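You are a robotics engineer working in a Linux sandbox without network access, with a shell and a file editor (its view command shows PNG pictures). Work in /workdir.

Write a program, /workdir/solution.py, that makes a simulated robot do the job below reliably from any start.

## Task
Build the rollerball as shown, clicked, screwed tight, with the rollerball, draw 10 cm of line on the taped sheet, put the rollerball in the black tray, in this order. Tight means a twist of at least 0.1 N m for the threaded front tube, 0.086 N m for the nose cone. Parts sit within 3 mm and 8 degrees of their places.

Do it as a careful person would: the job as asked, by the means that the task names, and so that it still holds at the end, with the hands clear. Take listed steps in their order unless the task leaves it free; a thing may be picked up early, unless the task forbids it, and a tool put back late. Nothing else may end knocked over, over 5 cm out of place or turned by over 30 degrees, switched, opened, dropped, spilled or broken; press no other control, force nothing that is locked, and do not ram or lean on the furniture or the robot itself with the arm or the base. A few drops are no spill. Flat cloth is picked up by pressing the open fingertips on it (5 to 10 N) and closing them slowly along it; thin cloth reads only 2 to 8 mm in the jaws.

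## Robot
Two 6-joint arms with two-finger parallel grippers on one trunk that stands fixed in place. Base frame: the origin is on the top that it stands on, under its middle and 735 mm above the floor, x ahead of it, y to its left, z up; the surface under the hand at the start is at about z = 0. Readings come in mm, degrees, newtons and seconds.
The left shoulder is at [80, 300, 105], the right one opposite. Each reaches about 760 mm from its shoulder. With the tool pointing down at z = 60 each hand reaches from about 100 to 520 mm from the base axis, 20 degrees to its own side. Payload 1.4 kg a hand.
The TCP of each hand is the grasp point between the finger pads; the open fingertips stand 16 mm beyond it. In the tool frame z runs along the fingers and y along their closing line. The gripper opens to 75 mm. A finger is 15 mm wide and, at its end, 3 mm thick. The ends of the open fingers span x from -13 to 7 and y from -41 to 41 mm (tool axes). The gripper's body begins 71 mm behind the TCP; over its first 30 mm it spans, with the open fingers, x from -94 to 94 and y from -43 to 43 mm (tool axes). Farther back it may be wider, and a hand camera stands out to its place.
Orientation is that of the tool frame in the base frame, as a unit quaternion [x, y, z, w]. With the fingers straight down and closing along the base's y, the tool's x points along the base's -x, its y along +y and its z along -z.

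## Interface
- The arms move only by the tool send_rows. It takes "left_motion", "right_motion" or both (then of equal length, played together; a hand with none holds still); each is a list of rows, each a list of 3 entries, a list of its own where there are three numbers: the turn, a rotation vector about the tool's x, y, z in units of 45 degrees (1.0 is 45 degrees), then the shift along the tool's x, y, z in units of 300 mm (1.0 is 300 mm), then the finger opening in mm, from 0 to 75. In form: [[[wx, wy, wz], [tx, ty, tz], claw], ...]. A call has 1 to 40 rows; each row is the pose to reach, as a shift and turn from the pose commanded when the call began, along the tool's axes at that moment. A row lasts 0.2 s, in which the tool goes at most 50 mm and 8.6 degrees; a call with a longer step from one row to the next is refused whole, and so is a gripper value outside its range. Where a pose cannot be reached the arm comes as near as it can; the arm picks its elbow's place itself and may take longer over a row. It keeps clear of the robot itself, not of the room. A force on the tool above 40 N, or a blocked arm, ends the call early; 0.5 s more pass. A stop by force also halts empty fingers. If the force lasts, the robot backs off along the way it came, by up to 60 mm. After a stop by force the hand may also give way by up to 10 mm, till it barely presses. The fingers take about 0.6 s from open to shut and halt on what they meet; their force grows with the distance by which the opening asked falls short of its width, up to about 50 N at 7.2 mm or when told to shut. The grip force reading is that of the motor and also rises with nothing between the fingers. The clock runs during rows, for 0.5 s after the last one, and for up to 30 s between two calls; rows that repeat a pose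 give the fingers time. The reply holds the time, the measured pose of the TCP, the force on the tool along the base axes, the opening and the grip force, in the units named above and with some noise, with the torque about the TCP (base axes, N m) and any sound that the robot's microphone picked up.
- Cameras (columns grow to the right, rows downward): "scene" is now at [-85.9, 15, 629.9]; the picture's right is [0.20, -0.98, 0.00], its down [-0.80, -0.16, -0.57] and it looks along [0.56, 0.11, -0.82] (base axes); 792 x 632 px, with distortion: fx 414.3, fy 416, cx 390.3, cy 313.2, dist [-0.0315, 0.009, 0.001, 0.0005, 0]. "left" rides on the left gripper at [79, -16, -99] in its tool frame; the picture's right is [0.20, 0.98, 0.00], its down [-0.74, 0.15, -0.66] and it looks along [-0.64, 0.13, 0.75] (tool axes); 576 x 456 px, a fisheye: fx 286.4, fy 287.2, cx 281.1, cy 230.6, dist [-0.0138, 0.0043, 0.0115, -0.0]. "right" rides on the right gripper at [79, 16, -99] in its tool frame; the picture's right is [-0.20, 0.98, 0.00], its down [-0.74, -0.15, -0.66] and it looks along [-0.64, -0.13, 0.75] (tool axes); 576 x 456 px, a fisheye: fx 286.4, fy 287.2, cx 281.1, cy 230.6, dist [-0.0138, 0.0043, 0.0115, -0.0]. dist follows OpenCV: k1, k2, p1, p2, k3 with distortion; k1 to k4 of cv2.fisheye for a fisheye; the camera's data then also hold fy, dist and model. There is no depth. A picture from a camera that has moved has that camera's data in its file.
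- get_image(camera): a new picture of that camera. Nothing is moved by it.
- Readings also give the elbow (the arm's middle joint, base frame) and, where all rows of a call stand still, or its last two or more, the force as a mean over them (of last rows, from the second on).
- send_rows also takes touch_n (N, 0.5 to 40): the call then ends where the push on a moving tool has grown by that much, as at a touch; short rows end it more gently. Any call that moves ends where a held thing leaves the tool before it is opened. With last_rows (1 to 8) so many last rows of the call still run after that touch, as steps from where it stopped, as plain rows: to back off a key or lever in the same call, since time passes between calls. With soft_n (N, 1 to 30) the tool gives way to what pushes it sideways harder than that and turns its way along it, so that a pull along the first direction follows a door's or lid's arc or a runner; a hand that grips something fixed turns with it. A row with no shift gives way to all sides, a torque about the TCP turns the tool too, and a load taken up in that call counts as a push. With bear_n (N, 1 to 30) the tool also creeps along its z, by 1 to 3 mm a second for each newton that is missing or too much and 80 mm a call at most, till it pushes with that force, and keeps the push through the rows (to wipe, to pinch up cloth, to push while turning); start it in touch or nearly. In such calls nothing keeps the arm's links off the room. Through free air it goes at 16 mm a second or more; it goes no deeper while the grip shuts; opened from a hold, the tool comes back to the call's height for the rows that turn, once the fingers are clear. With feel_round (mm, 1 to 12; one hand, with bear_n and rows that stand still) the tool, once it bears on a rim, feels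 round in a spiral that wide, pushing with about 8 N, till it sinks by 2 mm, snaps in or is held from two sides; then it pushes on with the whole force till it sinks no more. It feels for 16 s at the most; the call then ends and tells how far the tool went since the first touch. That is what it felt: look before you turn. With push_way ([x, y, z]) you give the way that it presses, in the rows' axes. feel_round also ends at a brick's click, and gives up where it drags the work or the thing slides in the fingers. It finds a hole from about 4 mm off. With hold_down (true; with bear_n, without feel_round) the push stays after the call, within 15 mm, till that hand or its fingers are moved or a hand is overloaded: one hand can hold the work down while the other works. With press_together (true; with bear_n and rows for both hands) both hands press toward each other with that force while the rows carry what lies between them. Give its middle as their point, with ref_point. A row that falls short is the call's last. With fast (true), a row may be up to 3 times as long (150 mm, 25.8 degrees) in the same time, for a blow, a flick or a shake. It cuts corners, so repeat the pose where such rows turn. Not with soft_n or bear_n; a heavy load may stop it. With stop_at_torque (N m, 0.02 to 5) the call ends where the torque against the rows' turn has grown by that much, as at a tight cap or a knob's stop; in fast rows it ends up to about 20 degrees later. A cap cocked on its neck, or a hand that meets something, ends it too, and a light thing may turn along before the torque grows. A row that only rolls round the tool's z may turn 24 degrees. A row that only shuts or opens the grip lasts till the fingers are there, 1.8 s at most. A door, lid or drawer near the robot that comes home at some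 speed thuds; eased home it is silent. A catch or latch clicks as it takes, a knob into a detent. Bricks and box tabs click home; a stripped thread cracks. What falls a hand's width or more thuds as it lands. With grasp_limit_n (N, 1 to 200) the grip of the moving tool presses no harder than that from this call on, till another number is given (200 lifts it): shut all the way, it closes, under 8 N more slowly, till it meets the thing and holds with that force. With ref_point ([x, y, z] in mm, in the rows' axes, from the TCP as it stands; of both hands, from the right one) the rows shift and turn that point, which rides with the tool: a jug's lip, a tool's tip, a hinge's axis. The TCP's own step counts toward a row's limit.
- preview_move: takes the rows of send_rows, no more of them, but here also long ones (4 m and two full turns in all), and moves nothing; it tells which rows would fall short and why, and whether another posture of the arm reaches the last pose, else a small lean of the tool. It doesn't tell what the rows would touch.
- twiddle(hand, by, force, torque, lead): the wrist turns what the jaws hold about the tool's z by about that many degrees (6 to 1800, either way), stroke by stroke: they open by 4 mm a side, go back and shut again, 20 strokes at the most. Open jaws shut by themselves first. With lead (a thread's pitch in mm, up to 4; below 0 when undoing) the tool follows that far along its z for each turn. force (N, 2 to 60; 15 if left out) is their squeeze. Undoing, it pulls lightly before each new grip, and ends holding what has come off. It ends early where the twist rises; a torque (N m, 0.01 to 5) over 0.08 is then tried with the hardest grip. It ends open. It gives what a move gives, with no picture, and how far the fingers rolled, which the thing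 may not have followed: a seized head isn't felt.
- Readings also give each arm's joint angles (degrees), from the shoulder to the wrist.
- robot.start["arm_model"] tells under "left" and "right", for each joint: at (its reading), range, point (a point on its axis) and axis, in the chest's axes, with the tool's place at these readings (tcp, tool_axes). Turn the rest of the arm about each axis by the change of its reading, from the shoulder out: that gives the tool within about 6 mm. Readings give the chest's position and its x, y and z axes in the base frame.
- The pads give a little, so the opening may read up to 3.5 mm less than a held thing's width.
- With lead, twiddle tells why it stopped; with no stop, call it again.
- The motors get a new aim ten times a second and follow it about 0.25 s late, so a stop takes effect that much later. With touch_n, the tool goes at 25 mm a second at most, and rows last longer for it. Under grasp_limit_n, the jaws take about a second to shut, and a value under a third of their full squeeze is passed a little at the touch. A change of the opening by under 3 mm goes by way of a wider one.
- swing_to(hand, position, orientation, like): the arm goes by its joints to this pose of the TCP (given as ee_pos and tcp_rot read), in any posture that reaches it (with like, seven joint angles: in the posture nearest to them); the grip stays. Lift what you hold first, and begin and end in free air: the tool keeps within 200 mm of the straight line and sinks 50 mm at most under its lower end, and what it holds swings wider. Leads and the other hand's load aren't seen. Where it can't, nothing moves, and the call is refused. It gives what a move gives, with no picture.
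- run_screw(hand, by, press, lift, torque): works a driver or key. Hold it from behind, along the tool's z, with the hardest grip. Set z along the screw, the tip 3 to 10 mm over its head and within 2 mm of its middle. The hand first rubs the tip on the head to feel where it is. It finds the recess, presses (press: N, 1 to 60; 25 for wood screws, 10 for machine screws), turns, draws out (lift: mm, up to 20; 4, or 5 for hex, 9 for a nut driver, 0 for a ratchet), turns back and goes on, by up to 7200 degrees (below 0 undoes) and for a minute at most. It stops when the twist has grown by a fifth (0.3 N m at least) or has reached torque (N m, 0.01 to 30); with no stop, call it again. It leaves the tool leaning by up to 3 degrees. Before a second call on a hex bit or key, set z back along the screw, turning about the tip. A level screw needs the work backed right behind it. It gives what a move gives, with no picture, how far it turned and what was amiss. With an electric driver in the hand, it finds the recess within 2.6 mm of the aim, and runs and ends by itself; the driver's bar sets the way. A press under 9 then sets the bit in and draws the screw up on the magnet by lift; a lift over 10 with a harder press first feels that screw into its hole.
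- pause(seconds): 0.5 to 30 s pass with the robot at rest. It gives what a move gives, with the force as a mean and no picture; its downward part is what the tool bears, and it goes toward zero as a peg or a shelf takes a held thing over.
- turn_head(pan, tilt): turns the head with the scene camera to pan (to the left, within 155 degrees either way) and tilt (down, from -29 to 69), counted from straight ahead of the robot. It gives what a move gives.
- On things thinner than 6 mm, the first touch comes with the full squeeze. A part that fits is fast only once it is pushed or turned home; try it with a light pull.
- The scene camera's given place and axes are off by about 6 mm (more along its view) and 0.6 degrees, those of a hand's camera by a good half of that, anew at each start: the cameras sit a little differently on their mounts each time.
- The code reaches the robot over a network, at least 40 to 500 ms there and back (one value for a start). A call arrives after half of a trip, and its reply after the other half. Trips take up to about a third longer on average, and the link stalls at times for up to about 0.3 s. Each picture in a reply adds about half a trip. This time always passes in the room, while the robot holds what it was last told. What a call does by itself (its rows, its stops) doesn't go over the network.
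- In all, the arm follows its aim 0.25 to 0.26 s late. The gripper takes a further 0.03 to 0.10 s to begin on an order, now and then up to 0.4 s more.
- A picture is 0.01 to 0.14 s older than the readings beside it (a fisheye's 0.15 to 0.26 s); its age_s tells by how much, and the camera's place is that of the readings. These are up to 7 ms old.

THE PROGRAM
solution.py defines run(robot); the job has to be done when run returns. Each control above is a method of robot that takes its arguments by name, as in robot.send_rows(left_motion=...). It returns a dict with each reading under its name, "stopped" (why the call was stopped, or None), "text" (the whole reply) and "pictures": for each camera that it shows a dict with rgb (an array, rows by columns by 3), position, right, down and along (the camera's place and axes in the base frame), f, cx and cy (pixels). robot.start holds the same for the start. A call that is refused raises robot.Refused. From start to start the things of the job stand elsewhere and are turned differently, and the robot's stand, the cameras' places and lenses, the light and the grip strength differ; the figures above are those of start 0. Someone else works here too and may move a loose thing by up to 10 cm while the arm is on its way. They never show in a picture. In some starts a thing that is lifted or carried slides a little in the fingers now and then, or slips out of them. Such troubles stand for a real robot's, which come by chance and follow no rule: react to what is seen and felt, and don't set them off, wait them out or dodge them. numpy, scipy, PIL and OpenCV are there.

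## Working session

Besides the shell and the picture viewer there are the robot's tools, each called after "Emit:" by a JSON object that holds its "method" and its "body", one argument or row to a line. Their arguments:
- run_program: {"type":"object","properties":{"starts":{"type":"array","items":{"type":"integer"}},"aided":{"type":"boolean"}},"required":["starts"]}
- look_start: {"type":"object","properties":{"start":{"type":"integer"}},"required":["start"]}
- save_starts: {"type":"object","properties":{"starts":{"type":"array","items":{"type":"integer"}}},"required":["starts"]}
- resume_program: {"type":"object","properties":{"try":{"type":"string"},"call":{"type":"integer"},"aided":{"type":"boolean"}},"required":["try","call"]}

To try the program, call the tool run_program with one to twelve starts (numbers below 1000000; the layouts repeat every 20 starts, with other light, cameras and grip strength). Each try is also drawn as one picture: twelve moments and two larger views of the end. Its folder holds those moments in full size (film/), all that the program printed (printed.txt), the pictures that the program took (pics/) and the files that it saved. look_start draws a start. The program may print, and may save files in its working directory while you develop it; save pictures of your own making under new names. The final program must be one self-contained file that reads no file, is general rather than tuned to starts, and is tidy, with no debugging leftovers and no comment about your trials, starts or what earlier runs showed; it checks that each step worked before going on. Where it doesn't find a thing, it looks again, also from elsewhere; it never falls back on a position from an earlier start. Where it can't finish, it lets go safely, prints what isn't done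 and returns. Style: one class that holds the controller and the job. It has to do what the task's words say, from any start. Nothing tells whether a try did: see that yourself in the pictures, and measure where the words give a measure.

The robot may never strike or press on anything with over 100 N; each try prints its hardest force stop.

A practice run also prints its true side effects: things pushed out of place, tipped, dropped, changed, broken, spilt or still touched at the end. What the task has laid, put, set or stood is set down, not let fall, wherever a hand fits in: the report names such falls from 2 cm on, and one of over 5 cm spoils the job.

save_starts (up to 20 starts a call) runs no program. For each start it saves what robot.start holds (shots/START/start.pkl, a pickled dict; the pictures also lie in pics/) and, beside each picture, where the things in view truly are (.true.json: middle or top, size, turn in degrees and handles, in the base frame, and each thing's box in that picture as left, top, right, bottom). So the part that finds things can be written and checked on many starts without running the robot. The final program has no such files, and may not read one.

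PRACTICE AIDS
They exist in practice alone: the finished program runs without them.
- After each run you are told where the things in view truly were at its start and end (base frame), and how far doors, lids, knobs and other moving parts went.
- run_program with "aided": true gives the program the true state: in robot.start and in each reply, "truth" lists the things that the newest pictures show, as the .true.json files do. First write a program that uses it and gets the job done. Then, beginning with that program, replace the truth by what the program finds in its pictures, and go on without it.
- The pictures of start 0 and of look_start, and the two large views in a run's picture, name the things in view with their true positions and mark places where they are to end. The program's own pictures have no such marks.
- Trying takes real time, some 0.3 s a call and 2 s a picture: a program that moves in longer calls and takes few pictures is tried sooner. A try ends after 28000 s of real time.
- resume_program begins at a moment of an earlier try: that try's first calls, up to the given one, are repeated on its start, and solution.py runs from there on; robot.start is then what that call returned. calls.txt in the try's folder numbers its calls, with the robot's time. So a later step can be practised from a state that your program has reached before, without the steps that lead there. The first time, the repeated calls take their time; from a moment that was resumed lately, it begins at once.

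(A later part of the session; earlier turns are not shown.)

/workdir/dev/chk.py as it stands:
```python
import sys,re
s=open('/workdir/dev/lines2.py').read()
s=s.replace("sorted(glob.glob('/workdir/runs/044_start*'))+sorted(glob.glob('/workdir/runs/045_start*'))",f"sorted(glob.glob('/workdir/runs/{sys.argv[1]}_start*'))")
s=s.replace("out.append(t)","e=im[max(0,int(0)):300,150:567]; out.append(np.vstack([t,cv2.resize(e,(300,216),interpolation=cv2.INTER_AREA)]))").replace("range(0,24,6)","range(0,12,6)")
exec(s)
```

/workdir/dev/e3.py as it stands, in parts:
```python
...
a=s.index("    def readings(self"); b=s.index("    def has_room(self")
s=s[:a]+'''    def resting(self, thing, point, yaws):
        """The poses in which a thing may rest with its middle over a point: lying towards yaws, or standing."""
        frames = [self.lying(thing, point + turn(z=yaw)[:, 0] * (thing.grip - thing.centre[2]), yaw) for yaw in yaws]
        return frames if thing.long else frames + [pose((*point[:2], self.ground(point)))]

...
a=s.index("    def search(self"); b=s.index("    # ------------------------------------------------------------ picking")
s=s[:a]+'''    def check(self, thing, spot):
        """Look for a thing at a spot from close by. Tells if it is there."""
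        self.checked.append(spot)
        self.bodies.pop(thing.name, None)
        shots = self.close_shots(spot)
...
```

View /workdir/v/lines_all.png

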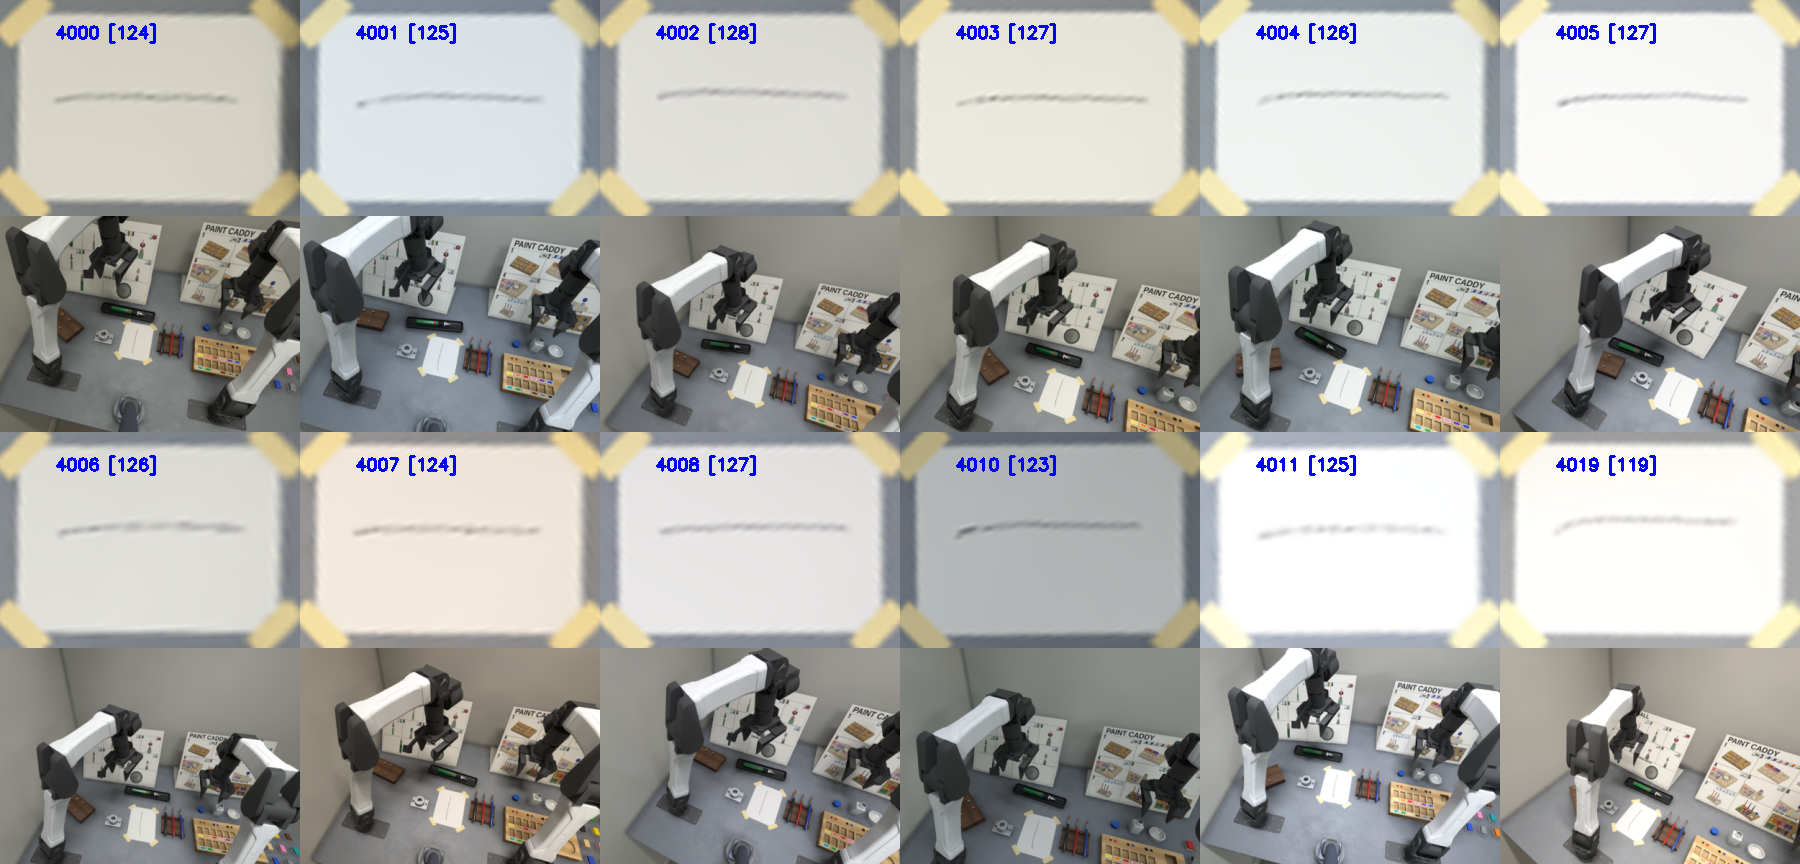

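View /workdir/v/a.png

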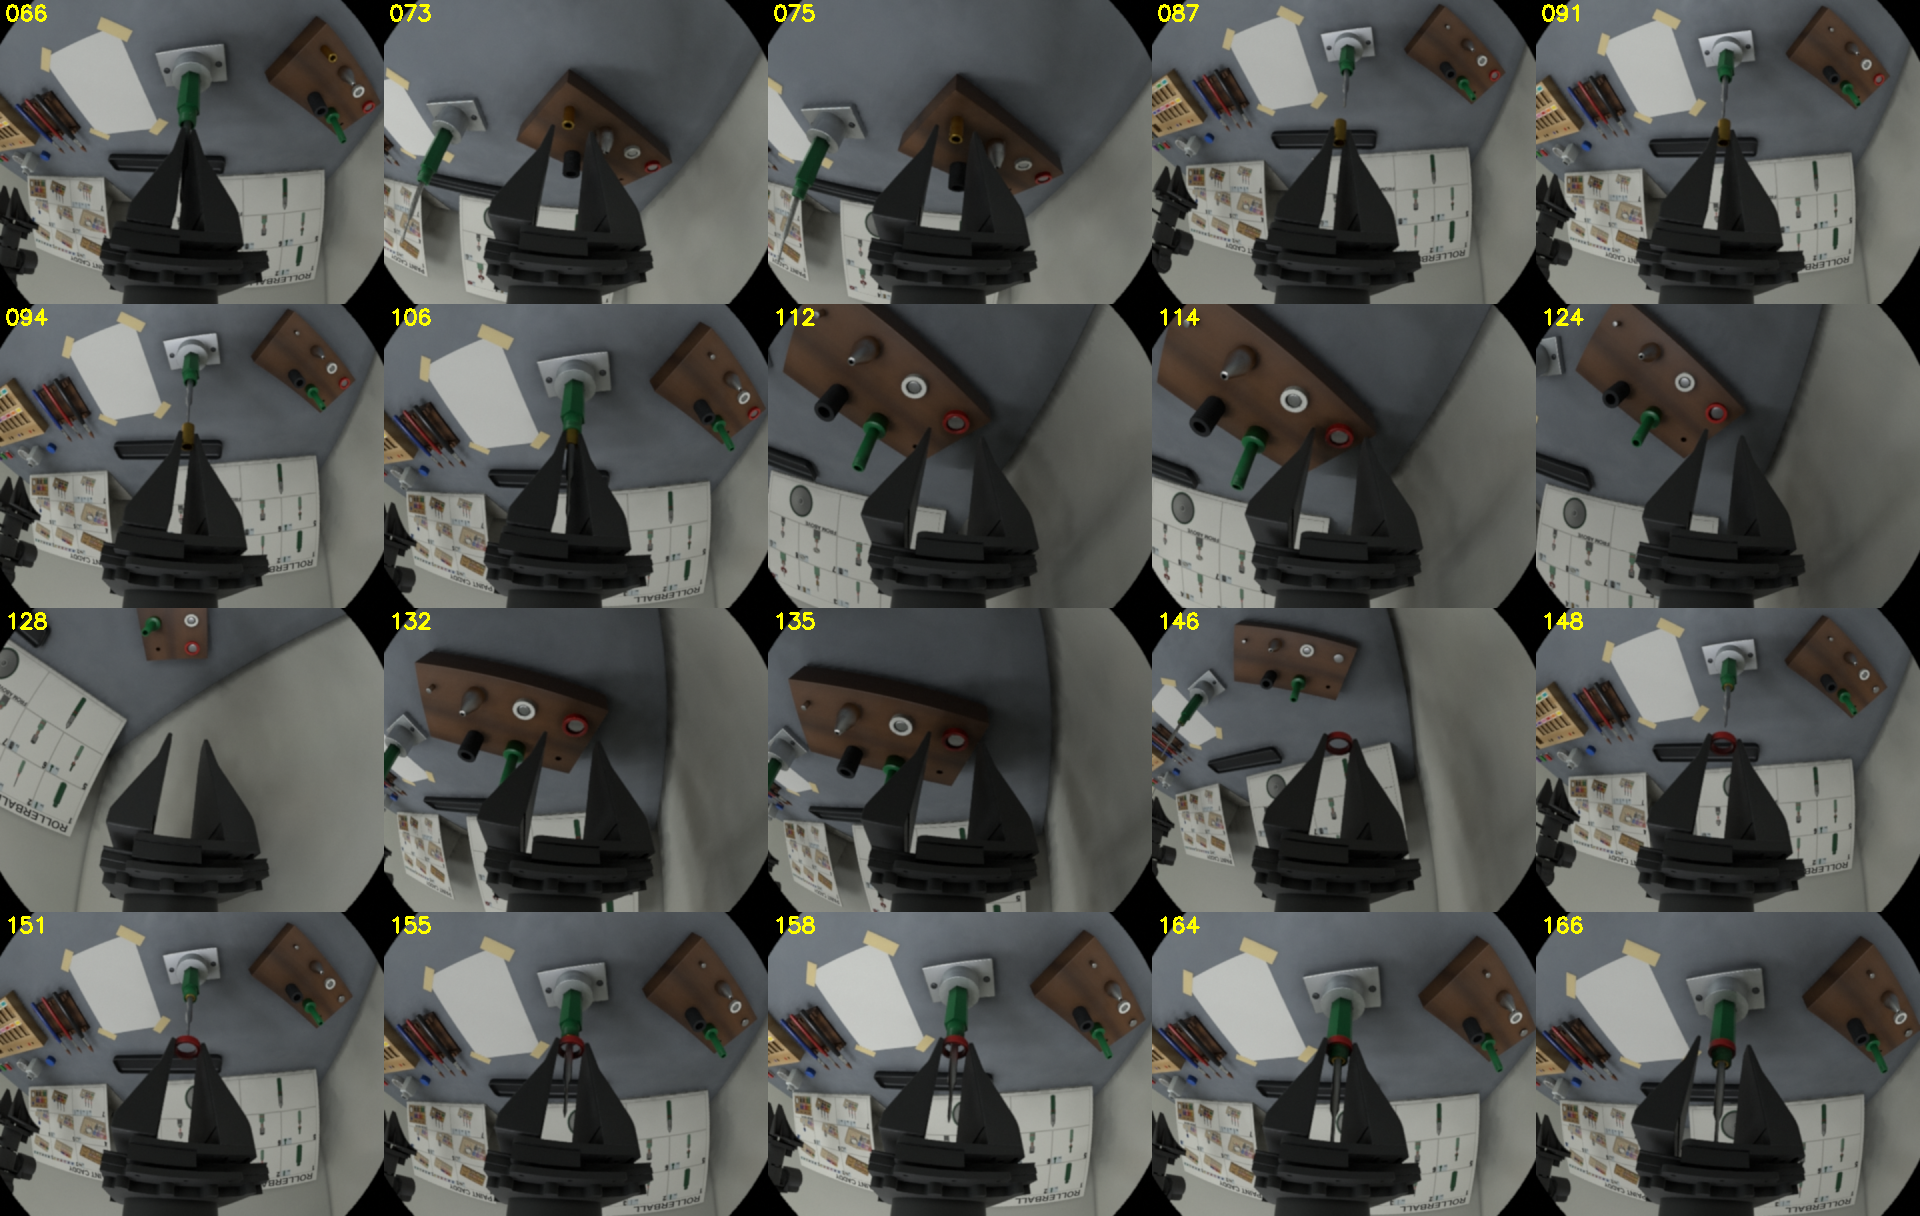

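Emit:
{"method": "run_program", "body": {
  "starts": [5009,5012,5013,5014,5015,5016,5017,5018,71362,250444,608130,913579]
}}

```text
start 5009: the program ran to its end; ended at 649 s after 384 calls; force stops 0; side effects: none; picture: runs/047_start5009/film.png
truly, at the start (base frame, mm): brass balance weight middle [262.0, 273.0, 36.0], turned -53.0 degrees; black grip sleeve middle [277.0, 339.0, 39.0], turned -53.0 degrees; white ring middle [209.0, 343.0, 29.0], turned -53.0 degrees; ink refill middle [224.0, 410.0, 68.0], turned -53.0 degrees; threaded front tube middle [251.0, 375.0, 52.0], turned -53.0 degrees; nose cone middle [235.0, 308.0, 39.0], turned -53.0 degrees; rollerball middle [270.0, 160.0, 54.0], turned -90.0 degrees; taped sheet middle [290.0, 25.0, 0.0], its own corners [[202.0, 87.0, 0.0], [202.0, -37.0, 0.0], [378.0, -37.0, 0.0], [378.0, 87.0, 0.0]], 100% lying open; tray top [427.0, 71.0, 4.0], turned -84.0 degrees; square water flask middle [420.0, -330.0, 31.0], turned -90.0 degrees; flask cap middle [420.0, -260.0, 8.0], turned -90.0 degrees; mixing dish middle [420.0, -410.0, 9.0], turned -90.0 degrees; paint caddy middle [275.0, -340.0, 14.0], turned -90.0 degrees; pen parts board middle [243.0, 341.0, 18.0], turned -53.0 degrees; medium blue brush middle [323.0, -152.0, 18.0], turned -90.0 degrees; thin red brush middle [323.0, -116.0, 17.0], turned -90.0 degrees
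truly, at the end (base frame, mm): red band middle [426.0, 72.0, 14.0], turned -175.0 degrees; black grip sleeve middle [429.0, 43.0, 15.0], turned -175.0 degrees; white ring middle [430.0, 28.0, 15.0], turned -175.0 degrees; threaded front tube middle [429.0, 44.0, 14.0], turned -175.0 degrees; nose cone middle [432.0, 13.0, 14.0], turned -175.0 degrees; rollerball middle [423.0, 105.0, 14.0], turned -175.0 degrees; taped sheet middle [290.0, 25.0, 0.0], its own corners [[202.0, 87.0, 0.0], [202.0, -37.0, 0.0], [378.0, -37.0, 0.0], [378.0, 87.0, 0.0]], 100% lying open; tray top [427.0, 71.0, 4.0], turned -84.0 degrees; square water flask middle [420.0, -330.0, 31.0], turned -90.0 degrees; flask cap middle [420.0, -260.0, 8.0], turned -90.0 degrees; mixing dish middle [420.0, -410.0, 9.0], turned -90.0 degrees; paint caddy middle [275.0, -340.0, 14.0], turned -90.0 degrees; medium blue brush middle [323.0, -152.0, 18.0], turned -90.0 degrees; black tray middle [427.0, 71.0, 8.0], turned -84.0 degrees; leaflet middle [598.0, 160.0, 133.0], turned -87.0 degrees; thin red brush middle [323.0, -116.0, 17.0], turned -90.0 degrees
The line is 124 mm long.
The job is done.

start 5012: the program ran to its end; ended at 668 s after 395 calls; force stops 0; side effects: none; picture: runs/047_start5012/film.png
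truly, at the start (base frame, mm): brass balance weight middle [281.0, 253.0, 36.0], turned -72.0 degrees; red band middle [240.0, 378.0, 29.0], turned -72.0 degrees; black grip sleeve middle [316.0, 311.0, 39.0], turned -72.0 degrees; white ring middle [253.0, 336.0, 29.0], turned -72.0 degrees; ink refill middle [289.0, 394.0, 68.0], turned -72.0 degrees; threaded front tube middle [303.0, 352.0, 52.0], turned -72.0 degrees; nose cone middle [267.0, 294.0, 39.0], turned -72.0 degrees; rollerball middle [220.0, 110.0, 54.0], turned -90.0 degrees; taped sheet middle [240.0, -25.0, 0.0], its own corners [[152.0, 37.0, 0.0], [152.0, -87.0, 0.0], [328.0, -87.0, 0.0], [328.0, 37.0, 0.0]], 100% lying open; tray top [422.0, 8.0, 4.0], turned -90.0 degrees; flask cap middle [370.0, -310.0, 8.0], turned -90.0 degrees; square water flask middle [370.0, -380.0, 31.0], turned -90.0 degrees; pen parts board middle [285.0, 323.0, 18.0], turned -72.0 degrees; medium blue brush middle [273.0, -202.0, 18.0], turned -90.0 degrees; mixing dish middle [370.0, -460.0, 9.0], turned -90.0 degrees; leaflet middle [594.0, -395.0, 133.0], turned -90.0 degrees
truly, at the end (base frame, mm): red band middle [422.0, 5.0, 14.0], turned -179.0 degrees; black grip sleeve middle [423.0, -24.0, 14.0], turned -179.0 degrees; white ring middle [422.0, -39.0, 14.0], turned -179.0 degrees; threaded front tube middle [422.0, -23.0, 14.0], turned -179.0 degrees; nose cone middle [423.0, -54.0, 14.0], turned -178.0 degrees; rollerball middle [422.0, 38.0, 15.0], turned -179.0 degrees; taped sheet middle [240.0, -25.0, 0.0], its own corners [[152.0, 37.0, 0.0], [152.0, -87.0, 0.0], [328.0, -87.0, 0.0], [328.0, 37.0, 0.0]], 100% lying open; tray top [422.0, 8.0, 4.0], turned -90.0 degrees; flask cap middle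 [370.0, -310.0, 8.0], turned -90.0 degrees; square water flask middle [370.0, -380.0, 31.0], turned -90.0 degrees; medium blue brush middle [273.0, -202.0, 18.0], turned -90.0 degrees; mixing dish middle [370.0, -460.0, 9.0], turned -90.0 degrees; leaflet middle [594.0, -395.0, 133.0], turned -90.0 degrees; thin red brush middle [273.0, -166.0, 17.0], turned -90.0 degrees; paint caddy middle [225.0, -390.0, 14.0], turned -90.0 degrees; black tray middle [422.0, 8.0, 8.0], turned -90.0 degrees
The line is 114 mm long.
The job is done.

start 5013: the program ran to its end; ended at 1063 s after 527 calls; force stops 0; side effects: none; picture: runs/047_start5013/film.png
truly, at the start (base frame, mm): brass balance weight middle [343.0, 254.0, 36.0], turned -78.0 degrees; red band middle [315.0, 383.0, 29.0], turned -78.0 degrees; black grip sleeve middle [385.0, 308.0, 39.0], turned -78.0 degrees; white ring middle [324.0, 340.0, 29.0], turned -78.0 degrees; ink refill middle [366.0, 394.0, 68.0], turned -78.0 degrees; threaded front tube middle [375.0, 351.0, 52.0], turned -78.0 degrees; nose cone middle [270.0, 227.0, 7.0], turned -47.0 degrees; rollerball middle [220.0, 110.0, 54.0], turned -90.0 degrees; taped sheet middle [240.0, -25.0, 0.0], its own corners [[152.0, 37.0, 0.0], [152.0, -87.0, 0.0], [328.0, -87.0, 0.0], [328.0, 37.0, 0.0]], 100% lying open; tray top [372.0, 58.0, 4.0], turned -91.0 degrees; flask cap middle [370.0, -310.0, 8.0], turned -90.0 degrees; pen parts board middle [355.0, 324.0, 18.0], turned -78.0 degrees; square water flask middle [370.0, -380.0, 31.0], turned -90.0 degrees; leaflet middle [557.0, 186.0, 133.0], turned -85.0 degrees; medium blue brush middle [273.0, -202.0, 18.0], turned -90.0 degrees; mixing dish middle [370.0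, -460.0, 9.0], turned -90.0 degrees
truly, at the end (base frame, mm): red band middle [374.0, 60.0, 14.0], turned 179.0 degrees; black grip sleeve middle [373.0, 31.0, 14.0], turned 179.0 degrees; white ring middle [373.0, 16.0, 14.0], turned 179.0 degrees; ink refill middle [373.0, 46.0, 14.0], turned 179.0 degrees; threaded front tube middle [373.0, 32.0, 14.0], turned 179.0 degrees; nose cone middle [373.0, 1.0, 14.0], turned -1.0 degrees; rollerball middle [374.0, 93.0, 14.0], turned 179.0 degrees; taped sheet middle [240.0, -25.0, 0.0], its own corners [[152.0, 37.0, 0.0], [152.0, -87.0, 0.0], [328.0, -87.0, 0.0], [328.0, 37.0, 0.0]], 100% lying open; tray top [371.0, 57.0, 4.0], turned -92.0 degrees; flask cap middle [370.0, -310.0, 8.0], turned -90.0 degrees; square water flask middle [370.0, -380.0, 31.0], turned -90.0 degrees; medium blue brush middle [273.0, -202.0, 18.0], turned -90.0 degrees; black tray middle [371.0, 57.0, 8.0], turned -92.0 degrees; mixing dish middle [370.0, -460.0, 9.0], turned -90.0 degrees; leaflet middle [594.0, -395.0, 133.0], turned -90.0 degrees; thin red brush middle [273.0, -166.0, 17.0], turned -90.0 degrees
Trouble: the nose cone is not where it was expected.
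Trouble: the nose cone slipped from the fingers.
Trouble: the nose cone slipped from the fingers.
The line is 128 mm long.
The job is done.

start 5014: the program ran to its end; ended at 761 s after 393 calls; force stops 0; side effects: none; picture: runs/047_start5014/film.png
truly, at the start (base frame, mm): brass balance weight middle [267.0, 278.0, 36.0], turned -77.0 degrees; red band middle [237.0, 407.0, 29.0], turned -77.0 degrees; black grip sleeve middle [308.0, 332.0, 39.0], turned -77.0 degrees; white ring middle [247.0, 364.0, 29.0], turned -77.0 degrees; ink refill middle [288.0, 418.0, 68.0], turned -77.0 degrees; threaded front tube middle [298.0, 375.0, 52.0], turned -77.0 degrees; nose cone middle [257.0, 321.0, 39.0], turned -77.0 degrees; rollerball middle [270.0, 160.0, 54.0], turned -90.0 degrees; taped sheet middle [290.0, 25.0, 0.0], its own corners [[202.0, 87.0, 0.0], [202.0, -37.0, 0.0], [378.0, -37.0, 0.0], [378.0, 87.0, 0.0]], 100% lying open; tray top [452.0, 132.0, 4.0], turned -88.0 degrees; square water flask middle [420.0, -330.0, 31.0], turned -90.0 degrees; flask cap middle [420.0, -260.0, 8.0], turned -90.0 degrees; pen parts board middle [278.0, 348.0, 18.0], turned -77.0 degrees; mixing dish middle [420.0, -410.0, 9.0], turned -90.0 degrees; paint caddy middle [275.0, -340.0, 14.0], turned -90.0 degrees; medium blue brush middle [323.0, -152.0, 18.0], turned -90.0 degrees
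truly, at the end (base frame, mm): red band middle [451.0, 132.0, 14.0], turned -177.0 degrees; black grip sleeve middle [452.0, 103.0, 14.0], turned -177.0 degrees; white ring middle [453.0, 87.0, 14.0], turned -177.0 degrees; threaded front tube middle [452.0, 103.0, 14.0], turned -177.0 degrees; nose cone middle [453.0, 72.0, 14.0], turned -177.0 degrees; rollerball middle [449.0, 164.0, 14.0], turned -177.0 degrees; taped sheet middle [290.0, 25.0, 0.0], its own corners [[202.0, 87.0, 0.0], [202.0, -37.0, 0.0], [378.0, -37.0, 0.0], [378.0, 87.0, 0.0]], 100% lying open; tray top [452.0, 132.0, 4.0], turned -88.0 degrees; square water flask middle [420.0, -330.0, 31.0], turned -90.0 degrees; flask cap middle [420.0, -260.0, 8.0], turned -90.0 degrees; mixing dish middle [420.0, -410.0, 9.0], turned -90.0 degrees; paint caddy middle [275.0, -340.0, 14.0], turned -90.0 degrees; medium blue brush middle [323.0, -152.0, 18.0], turned -90.0 degrees; black tray middle [452.0, 132.0, 8.0], turned -88.0 degrees; thin red brush middle [323.0, -116.0, 17.0], turned -90.0 degrees; brush rest middle [303.0, -115.0, 9.0], turned -90.0 degrees
The line is 124 mm long.
The job is done.

start 5015: the program ran to its end; ended at 753 s after 413 calls; force stops 0; side effects: none; picture: runs/047_start5015/film.png
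truly, at the start (base frame, mm): brass balance weight middle [333.0, 319.0, 36.0], turned -116.0 degrees; red band middle [392.0, 438.0, 29.0], turned -116.0 degrees; black grip sleeve middle [399.0, 336.0, 39.0], turned -116.0 degrees; white ring middle [372.0, 399.0, 29.0], turned -116.0 degrees; ink refill middle [438.0, 415.0, 68.0], turned -116.0 degrees; threaded front tube middle [419.0, 376.0, 52.0], turned -116.0 degrees; nose cone middle [353.0, 359.0, 39.0], turned -116.0 degrees; rollerball middle [270.0, 160.0, 54.0], turned -90.0 degrees; taped sheet middle [290.0, 25.0, 0.0], its own corners [[202.0, 87.0, 0.0], [202.0, -37.0, 0.0], [378.0, -37.0, 0.0], [378.0, 87.0, 0.0]], 100% lying open; tray top [441.0, 127.0, 4.0], turned -83.0 degrees; square water flask middle [420.0, -330.0, 31.0], turned -90.0 degrees; flask cap middle [420.0, -260.0, 8.0], turned -90.0 degrees; pen parts board middle [386.0, 367.0, 18.0], turned -116.0 degrees; mixing dish middle [420.0, -410.0, 9.0], turned -90.0 degrees; paint caddy middle [275.0, -340.0, 14.0], turned -90.0 degrees; medium blue brush middle [323.0, -152.0, 18.0], turned -90.0 degrees
truly, at the end (base frame, mm): red band middle [439.0, 126.0, 14.0], turned -172.0 degrees; black grip sleeve middle [444.0, 98.0, 14.0], turned -172.0 degrees; white ring middle [445.0, 82.0, 14.0], turned -172.0 degrees; threaded front tube middle [443.0, 98.0, 14.0], turned -172.0 degrees; nose cone middle [447.0, 67.0, 14.0], turned 7.0 degrees; rollerball middle [435.0, 158.0, 14.0], turned -172.0 degrees; taped sheet middle [290.0, 25.0, 0.0], its own corners [[202.0, 87.0, 0.0], [202.0, -37.0, 0.0], [378.0, -37.0, 0.0], [378.0, 87.0, 0.0]], 100% lying open; tray top [440.0, 127.0, 4.0], turned -83.0 degrees; square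 water flask middle [420.0, -330.0, 31.0], turned -90.0 degrees; flask cap middle [420.0, -260.0, 8.0], turned -90.0 degrees; mixing dish middle [420.0, -410.0, 9.0], turned -90.0 degrees; paint caddy middle [275.0, -340.0, 14.0], turned -90.0 degrees; black tray middle [440.0, 127.0, 8.0], turned -83.0 degrees; medium blue brush middle [323.0, -152.0, 18.0], turned -90.0 degrees; thin red brush middle [323.0, -116.0, 17.0], turned -90.0 degrees; brush rest middle [303.0, -115.0, 9.0], turned -90.0 degrees
The line is 124 mm long.
The job is done.

start 5016: the program ran to its end; ended at 739 s after 422 calls; force stops 0; side effects: none; picture: runs/047_start5016/film.png
truly, at the start (base frame, mm): brass balance weight middle [317.0, 194.0, 36.0], turned -66.0 degrees; red band middle [265.0, 315.0, 29.0], turned -66.0 degrees; black grip sleeve middle [347.0, 255.0, 39.0], turned -66.0 degrees; white ring middle [282.0, 274.0, 29.0], turned -66.0 degrees; ink refill middle [312.0, 335.0, 68.0], turned -66.0 degrees; threaded front tube middle [330.0, 295.0, 52.0], turned -66.0 degrees; nose cone middle [312.0, 228.0, 39.0], turned 56.0 degrees; rollerball middle [270.0, 110.0, 54.0], turned -90.0 degrees; taped sheet middle [290.0, -25.0, 0.0], its own corners [[202.0, 37.0, 0.0], [202.0, -87.0, 0.0], [378.0, -87.0, 0.0], [378.0, 37.0, 0.0]], 100% lying open; tray top [450.0, 8.0, 4.0], turned -88.0 degrees; flask cap middle [420.0, -310.0, 8.0], turned -90.0 degrees; square water flask middle [420.0, -380.0, 31.0], turned -90.0 degrees; pen parts board middle [315.0, 265.0, 18.0], turned -66.0 degrees; medium blue brush middle [323.0, -202.0, 18.0], turned -90.0 degrees; paint caddy middle [275.0, -390.0, 14.0], turned -90.0 degrees; thin red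 brush middle [323.0, -166.0, 17.0], turned -90.0 degrees
truly, at the end (base frame, mm): red band middle [451.0, 7.0, 14.0], turned -178.0 degrees; black grip sleeve middle [452.0, -22.0, 14.0], turned -178.0 degrees; white ring middle [453.0, -38.0, 14.0], turned -178.0 degrees; threaded front tube middle [452.0, -22.0, 14.0], turned -178.0 degrees; nose cone middle [454.0, -53.0, 14.0], turned -178.0 degrees; rollerball middle [450.0, 39.0, 14.0], turned -178.0 degrees; taped sheet middle [290.0, -25.0, 0.0], its own corners [[202.0, 37.0, 0.0], [202.0, -87.0, 0.0], [378.0, -87.0, 0.0], [378.0, 37.0, 0.0]], 100% lying open; tray top [450.0, 8.0, 4.0], turned -88.0 degrees; flask cap middle [420.0, -310.0, 8.0], turned -90.0 degrees; square water flask middle [420.0, -380.0, 31.0], turned -90.0 degrees; medium blue brush middle [323.0, -202.0, 18.0], turned -90.0 degrees; paint caddy middle [275.0, -390.0, 14.0], turned -90.0 degrees; thin red brush middle [323.0, -166.0, 17.0], turned -90.0 degrees; mixing dish middle [420.0, -460.0, 9.0], turned -90.0 degrees; brush rest middle [303.0, -165.0, 9.0], turned -90.0 degrees; thick black brush middle [323.0, -130.0, 19.0], turned -90.0 degrees
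The line is 124 mm long.
The job is done.

start 5017: the program ran to its end; ended at 727 s after 411 calls; force stops 0; side effects: none; picture: runs/047_start5017/film.png
truly, at the start (base frame, mm): brass balance weight middle [296.0, 263.0, 36.0], turned -88.0 degrees; red band middle [292.0, 395.0, 29.0], turned -88.0 degrees; black grip sleeve middle [347.0, 309.0, 39.0], turned -88.0 degrees; white ring middle [294.0, 351.0, 29.0], turned -88.0 degrees; ink refill middle [344.0, 397.0, 68.0], turned -88.0 degrees; threaded front tube middle [346.0, 353.0, 52.0], turned -88.0 degrees; nose cone middle [295.0, 307.0, 39.0], turned -88.0 degrees; rollerball middle [270.0, 160.0, 54.0], turned -90.0 degrees; taped sheet middle [290.0, 25.0, 0.0], its own corners [[202.0, 87.0, 0.0], [202.0, -37.0, 0.0], [378.0, -37.0, 0.0], [378.0, 87.0, 0.0]], 100% lying open; tray top [425.0, 72.0, 4.0], turned -83.0 degrees; square water flask middle [420.0, -330.0, 31.0], turned -90.0 degrees; flask cap middle [420.0, -260.0, 8.0], turned -90.0 degrees; pen parts board middle [320.0, 330.0, 18.0], turned -88.0 degrees; mixing dish middle [420.0, -410.0, 9.0], turned -90.0 degrees; paint caddy middle [275.0, -340.0, 14.0], turned -90.0 degrees; medium blue brush middle [323.0, -152.0, 18.0], turned -90.0 degrees
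truly, at the end (base frame, mm): red band middle [422.0, 72.0, 14.0], turned -172.0 degrees; black grip sleeve middle [426.0, 44.0, 14.0], turned -172.0 degrees; white ring middle [428.0, 28.0, 14.0], turned -172.0 degrees; threaded front tube middle [426.0, 44.0, 14.0], turned -172.0 degrees; nose cone middle [430.0, 14.0, 14.0], turned -172.0 degrees; rollerball middle [417.0, 105.0, 14.0], turned -172.0 degrees; taped sheet middle [290.0, 25.0, 0.0], its own corners [[202.0, 87.0, 0.0], [202.0, -37.0, 0.0], [378.0, -37.0, 0.0], [378.0, 87.0, 0.0]], 100% lying open; tray top [425.0, 72.0, 4.0], turned -83.0 degrees; square water flask middle [420.0, -330.0, 31.0], turned -90.0 degrees; flask cap middle [420.0, -260.0, 8.0], turned -90.0 degrees; mixing dish middle [420.0, -410.0, 9.0], turned -90.0 degrees; paint caddy middle [275.0, -340.0, 14.0], turned -90.0 degrees; medium blue brush middle [323.0, -152.0, 18.0], turned -90.0 degrees; black tray middle [425.0, 72.0, 8.0], turned -83.0 degrees; thin red brush middle [323.0, -116.0, 17.0], turned -90.0 degrees; brush rest middle [303.0, -115.0, 9.0], turned -90.0 degrees
The line is 124 mm long.
The job is done.

start 5018: the program ran to its end; ended at 798 s after 440 calls; force stops 0; side effects: none; picture: runs/047_start5018/film.png
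truly, at the start (base frame, mm): brass balance weight middle [332.0, 330.0, 36.0], turned -56.0 degrees; red band middle [259.0, 439.0, 29.0], turned -56.0 degrees; black grip sleeve middle [351.0, 395.0, 39.0], turned -56.0 degrees; white ring middle [298.0, 400.0, 29.0], turned -88.0 degrees; ink refill middle [302.0, 468.0, 68.0], turned -56.0 degrees; threaded front tube middle [327.0, 432.0, 52.0], turned -56.0 degrees; nose cone middle [308.0, 366.0, 39.0], turned -56.0 degrees; rollerball middle [270.0, 210.0, 54.0], turned -90.0 degrees; taped sheet middle [290.0, 75.0, 0.0], its own corners [[202.0, 137.0, 0.0], [202.0, 13.0, 0.0], [378.0, 13.0, 0.0], [378.0, 137.0, 0.0]], 100% lying open; tray top [456.0, 161.0, 4.0], turned -79.0 degrees; square water flask middle [420.0, -280.0, 31.0], turned -90.0 degrees; mixing dish middle [420.0, -360.0, 9.0], turned -90.0 degrees; flask cap middle [420.0, -210.0, 8.0], turned -90.0 degrees; paint caddy middle [275.0, -290.0, 14.0], turned -90.0 degrees; pen parts board middle [317.0, 399.0, 18.0], turned -56.0 degrees; black tray middle [456.0, 161.0, 8.0], turned -79.0 degrees
truly, at the end (base frame, mm): red band middle [454.0, 160.0, 14.0], turned -169.0 degrees; black grip sleeve middle [460.0, 132.0, 14.0], turned -169.0 degrees; white ring middle [463.0, 117.0, 14.0], turned -168.0 degrees; threaded front tube middle [459.0, 132.0, 14.0], turned -168.0 degrees; nose cone middle [465.0, 102.0, 14.0], turned -168.0 degrees; rollerball middle [447.0, 192.0, 14.0], turned -169.0 degrees; taped sheet middle [290.0, 75.0, 0.0], its own corners [[202.0, 137.0, 0.0], [202.0, 13.0, 0.0], [378.0, 13.0, 0.0], [378.0, 137.0, 0.0]], 100% lying open; tray top [456.0, 161.0, 4.0], turned -79.0 degrees; square water flask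 middle [420.0, -280.0, 31.0], turned -90.0 degrees; mixing dish middle [420.0, -360.0, 9.0], turned -90.0 degrees; flask cap middle [420.0, -210.0, 8.0], turned -90.0 degrees; paint caddy middle [275.0, -290.0, 14.0], turned -90.0 degrees; black tray middle [456.0, 161.0, 8.0], turned -79.0 degrees; medium blue brush middle [323.0, -102.0, 18.0], turned -90.0 degrees; leaflet middle [644.0, -295.0, 133.0], turned -90.0 degrees; leaflet middle [633.0, 234.0, 133.0], turned -92.0 degrees
Trouble: the white ring is not where it was expected.
The line is 126 mm long.
The job is done.

start 71362: the program ran to its end; ended at 632 s after 407 calls; force stops 0; side effects: none; picture: runs/047_start71362/film.png
truly, at the start (base frame, mm): brass balance weight middle [232.0, 296.0, 36.0], turned -97.0 degrees; red band middle [249.0, 427.0, 29.0], turned -97.0 degrees; black grip sleeve middle [289.0, 333.0, 39.0], turned -97.0 degrees; white ring middle [243.0, 383.0, 29.0], turned -97.0 degrees; ink refill middle [300.0, 420.0, 68.0], turned -97.0 degrees; threaded front tube middle [295.0, 376.0, 52.0], turned -97.0 degrees; nose cone middle [238.0, 339.0, 39.0], turned -97.0 degrees; rollerball middle [270.0, 160.0, 54.0], turned -90.0 degrees; taped sheet middle [290.0, 25.0, 0.0], its own corners [[202.0, 87.0, 0.0], [202.0, -37.0, 0.0], [378.0, -37.0, 0.0], [378.0, 87.0, 0.0]], 100% lying open; tray top [435.0, 188.0, 4.0], turned -79.0 degrees; square water flask middle [420.0, -330.0, 31.0], turned -90.0 degrees; flask cap middle [420.0, -260.0, 8.0], turned -90.0 degrees; mixing dish middle [420.0, -410.0, 9.0], turned -90.0 degrees; black tray middle [435.0, 188.0, 8.0], turned -79.0 degrees; paint caddy middle [275.0, -340.0, 14.0], turned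 -90.0 degrees; pen parts board middle [266.0, 358.0, 18.0], turned -97.0 degrees
truly, at the end (base frame, mm): red band middle [434.0, 184.0, 14.0], turned -169.0 degrees; black grip sleeve middle [439.0, 156.0, 14.0], turned -169.0 degrees; white ring middle [442.0, 141.0, 14.0], turned -169.0 degrees; threaded front tube middle [439.0, 156.0, 14.0], turned -169.0 degrees; nose cone middle [445.0, 126.0, 14.0], turned -169.0 degrees; rollerball middle [428.0, 216.0, 14.0], turned -169.0 degrees; taped sheet middle [290.0, 25.0, 0.0], its own corners [[202.0, 87.0, 0.0], [202.0, -37.0, 0.0], [378.0, -37.0, 0.0], [378.0, 87.0, 0.0]], 100% lying open; tray top [435.0, 188.0, 4.0], turned -79.0 degrees; square water flask middle [420.0, -330.0, 31.0], turned -90.0 degrees; flask cap middle [420.0, -260.0, 8.0], turned -90.0 degrees; mixing dish middle [420.0, -410.0, 9.0], turned -90.0 degrees; paint caddy middle [275.0, -340.0, 14.0], turned -90.0 degrees; black tray middle [435.0, 188.0, 8.0], turned -79.0 degrees; medium blue brush middle [323.0, -152.0, 18.0], turned -90.0 degrees; thin red brush middle [323.0, -116.0, 17.0], turned -90.0 degrees; brush rest middle [303.0, -115.0, 9.0], turned -90.0 degrees
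The line is 124 mm long.
The job is done.

start 250444: the program ran to its end; ended at 610 s after 363 calls; force stops 0; side effects: none; picture: runs/047_start250444/film.png
truly, at the start (base frame, mm): brass balance weight middle [269.0, 351.0, 36.0], turned -55.0 degrees; red band middle [194.0, 460.0, 29.0], turned -55.0 degrees; black grip sleeve middle [287.0, 417.0, 39.0], turned -55.0 degrees; white ring middle [219.0, 424.0, 29.0], turned -55.0 degrees; ink refill middle [236.0, 490.0, 68.0], turned -55.0 degrees; threaded front tube middle [261.0, 453.0, 52.0], turned -55.0 degrees; nose cone middle [244.0, 388.0, 39.0], turned -55.0 degrees; rollerball middle [270.0, 210.0, 54.0], turned -90.0 degrees; taped sheet middle [290.0, 75.0, 0.0], its own corners [[202.0, 137.0, 0.0], [202.0, 13.0, 0.0], [378.0, 13.0, 0.0], [378.0, 137.0, 0.0]], 100% lying open; tray top [441.0, 240.0, 4.0], turned -104.0 degrees; square water flask middle [420.0, -280.0, 31.0], turned -90.0 degrees; mixing dish middle [420.0, -360.0, 9.0], turned -90.0 degrees; black tray middle [441.0, 240.0, 8.0], turned -104.0 degrees; flask cap middle [420.0, -210.0, 8.0], turned -90.0 degrees; paint caddy middle [275.0, -290.0, 14.0], turned -90.0 degrees; pen parts board middle [253.0, 420.0, 18.0], turned -55.0 degrees
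truly, at the end (base frame, mm): red band middle [436.0, 238.0, 14.0], turned 165.0 degrees; black grip sleeve middle [429.0, 210.0, 14.0], turned 166.0 degrees; white ring middle [425.0, 195.0, 14.0], turned 166.0 degrees; threaded front tube middle [429.0, 211.0, 14.0], turned 166.0 degrees; nose cone middle [421.0, 181.0, 14.0], turned 166.0 degrees; rollerball middle [444.0, 270.0, 14.0], turned 166.0 degrees; taped sheet middle [290.0, 75.0, 0.0], its own corners [[202.0, 137.0, 0.0], [202.0, 13.0, 0.0], [378.0, 13.0, 0.0], [378.0, 137.0, 0.0]], 100% lying open; tray top [439.0, 239.0, 4.0], turned -104.0 degrees; square water flask middle [420.0, -280.0, 31.0], turned -90.0 degrees; mixing dish middle [420.0, -360.0, 9.0], turned -90.0 degrees; flask cap middle [420.0, -210.0, 8.0], turned -90.0 degrees; paint caddy middle [275.0, -290.0, 14.0], turned -90.0 degrees; black tray middle [439.0, 239.0, 8.0], turned -104.0 degrees; leaflet middle [644.0, -295.0, 133.0], turned -90.0 degrees; medium blue brush middle [323.0, -102.0, 18.0], turned -90.0 degrees; leaflet middle [616.0, 218.0, 133.0], turned -90.0 degrees
The line is 126 mm long.
The job is done.

start 608130: the program ran to its end; ended at 790 s after 398 calls; force stops 0; side effects: none; picture: runs/047_start608130/film.png
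truly, at the start (base frame, mm): brass balance weight middle [240.0, 353.0, 36.0], turned -126.0 degrees; red band middle [319.0, 460.0, 29.0], turned -126.0 degrees; black grip sleeve middle [308.0, 358.0, 39.0], turned -126.0 degrees; white ring middle [293.0, 424.0, 29.0], turned -126.0 degrees; ink refill middle [361.0, 429.0, 68.0], turned -126.0 degrees; threaded front tube middle [334.0, 393.0, 52.0], turned -126.0 degrees; nose cone middle [266.0, 389.0, 39.0], turned -126.0 degrees; rollerball middle [270.0, 210.0, 54.0], turned -90.0 degrees; taped sheet middle [290.0, 75.0, 0.0], its own corners [[202.0, 137.0, 0.0], [202.0, 13.0, 0.0], [378.0, 13.0, 0.0], [378.0, 137.0, 0.0]], 100% lying open; tray top [479.0, 116.0, 4.0], turned -97.0 degrees; square water flask middle [420.0, -280.0, 31.0], turned -90.0 degrees; mixing dish middle [420.0, -360.0, 9.0], turned -90.0 degrees; flask cap middle [420.0, -210.0, 8.0], turned -90.0 degrees; paint caddy middle [275.0, -290.0, 14.0], turned -90.0 degrees; pen parts board middle [300.0, 391.0, 18.0], turned -126.0 degrees; black tray middle [479.0, 116.0, 8.0], turned -97.0 degrees
truly, at the end (base frame, mm): red band middle [476.0, 114.0, 14.0], turned 167.0 degrees; black grip sleeve middle [469.0, 85.0, 14.0], turned 167.0 degrees; white ring middle [466.0, 70.0, 14.0], turned 167.0 degrees; threaded front tube middle [470.0, 86.0, 14.0], turned 167.0 degrees; nose cone middle [463.0, 56.0, 14.0], turned -13.0 degrees; rollerball middle [483.0, 145.0, 14.0], turned 167.0 degrees; taped sheet middle [290.0, 75.0, 0.0], its own corners [[202.0, 137.0, 0.0], [202.0, 13.0, 0.0], [378.0, 13.0, 0.0], [378.0, 137.0, 0.0]], 100% lying open; tray top [478.0, 116.0, 4.0], turned -97.0 degrees; square water flask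 middle [420.0, -280.0, 31.0], turned -90.0 degrees; mixing dish middle [420.0, -360.0, 9.0], turned -90.0 degrees; flask cap middle [420.0, -210.0, 8.0], turned -90.0 degrees; paint caddy middle [275.0, -290.0, 14.0], turned -90.0 degrees; black tray middle [478.0, 116.0, 8.0], turned -97.0 degrees; leaflet middle [644.0, -295.0, 133.0], turned -90.0 degrees; medium blue brush middle [323.0, -102.0, 18.0], turned -90.0 degrees; thin red brush middle [323.0, -66.0, 17.0], turned -90.0 degrees
The line is 124 mm long.
The job is done.

start 913579: the program ran to its end; ended at 625 s after 388 calls; force stops 0; side effects: none; picture: runs/047_start913579/film.png
truly, at the start (base frame, mm): brass balance weight middle [177.0, 444.0, 36.0], turned -124.0 degrees; red band middle [251.0, 554.0, 29.0], turned -124.0 degrees; black grip sleeve middle [244.0, 452.0, 39.0], turned -124.0 degrees; white ring middle [226.0, 517.0, 29.0], turned -124.0 degrees; ink refill middle [294.0, 524.0, 68.0], turned -124.0 degrees; threaded front tube middle [269.0, 488.0, 52.0], turned -124.0 degrees; nose cone middle [201.0, 481.0, 39.0], turned -124.0 degrees; rollerball middle [270.0, 360.0, 54.0], turned -90.0 degrees; taped sheet middle [290.0, 225.0, 0.0], its own corners [[202.0, 287.0, 0.0], [202.0, 163.0, 0.0], [378.0, 163.0, 0.0], [378.0, 287.0, 0.0]], 100% lying open; tray top [458.0, 268.0, 4.0], turned -88.0 degrees; mixing dish middle [420.0, -210.0, 9.0], turned -90.0 degrees; pen parts board middle [235.0, 484.0, 18.0], turned -124.0 degrees; square water flask middle [420.0, -130.0, 31.0], turned -90.0 degrees; paint caddy middle [275.0, -140.0, 14.0], turned -90.0 degrees; flask cap middle [420.0, -60.0, 8.0], turned -90.0 degrees; leaflet middle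 [644.0, -145.0, 133.0], turned -90.0 degrees
truly, at the end (base frame, mm): red band middle [458.0, 268.0, 14.0], turned -172.0 degrees; black grip sleeve middle [458.0, 239.0, 14.0], turned -173.0 degrees; white ring middle [459.0, 224.0, 14.0], turned -174.0 degrees; threaded front tube middle [458.0, 240.0, 14.0], turned -2.0 degrees; nose cone middle [459.0, 209.0, 13.0], turned 0.0 degrees; rollerball middle [456.0, 300.0, 15.0], turned -176.0 degrees; taped sheet middle [290.0, 225.0, 0.0], its own corners [[202.0, 287.0, 0.0], [202.0, 163.0, 0.0], [378.0, 163.0, 0.0], [378.0, 287.0, 0.0]], 100% lying open; tray top [458.0, 268.0, 4.0], turned -88.0 degrees; mixing dish middle [420.0, -210.0, 9.0], turned -90.0 degrees; square water flask middle [420.0, -130.0, 31.0], turned -90.0 degrees; black tray middle [458.0, 268.0, 8.0], turned -88.0 degrees; paint caddy middle [275.0, -140.0, 14.0], turned -90.0 degrees; leaflet middle [621.0, 397.0, 133.0], turned -93.0 degrees; flask cap middle [420.0, -60.0, 8.0], turned -90.0 degrees; pen parts board middle [235.0, 485.0, 18.0], turned -124.0 degrees; leaflet middle [644.0, -145.0, 133.0], turned -90.0 degrees
The line is 122 mm long.
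The job is done.
```

```bash
cd /workdir; python3 dev/chk.py 047; grep -n "^REFILL\|^CONE\|^BARREL_LENGTH\|^PEN_LENGTH\|^TUBE" -A2 dev/src/25_things.py | head -30; python3 - <<'E'
import cv2, numpy as np, glob
fs=sorted(glob.glob('runs/047_start5013/pics/*_left.png'))
fs=[f for f in fs if 325<int(f[-12:-9])<500]
print([f[-12:-9] for f in fs])
fs=fs[-48:]
ims=[]
for f in fs:
    im=cv2.imread(f)[40:330,110:470]; im=cv2.resize(im,(240,194),interpolation=cv2.INTER_AREA)
    cv2.putText(im,f.split('/')[-1][:3],(5,20),0,0.6,(0,255,255),2); ims.append(im)
while len(ims)%8: ims.append(ims[0]*0)
cv2.imwrite('v/a.png',np.vstack([np.hstack(ims[i:i+8]) for i in range(0,len(ims),8)]))
E
```

```text
250444 [124] sheet px 176.0 ['The line is 126 mm long.']
5009 [127] sheet px 176.0 ['The line is 124 mm long.']
5012 [126] sheet px 177.5 ['The line is 114 mm long.']
5013 [128] sheet px 178.5 ['The line is 128 mm long.']
5014 [126] sheet px 175.0 ['The line is 124 mm long.']
5015 [124] sheet px 175.5 ['The line is 124 mm long.']
5016 [125] sheet px 173.0 ['The line is 124 mm long.']
5017 [125] sheet px 175.5 ['The line is 124 mm long.']
5018 [127] sheet px 177.5 ['The line is 126 mm long.']
608130 [122] sheet px 174.5 ['The line is 124 mm long.']
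71362 [125] sheet px 173.0 ['The line is 124 mm long.']
913579 [123] sheet px 175.5 ['The line is 122 mm long.']
64:REFILL = PARTS[0]
65-FREE_CORNER = (66, 26, 26)  # the place on the board that no part takes
66-PLUG = 9  # the length of the refill's black end
['327', '331', '337', '343', '350', '353', '355', '357', '360', '365', '370', '374', '383', '386', '388', '390', '393', '398', '402', '407', '414', '430', '436', '450', '452', '455', '458', '470']
```

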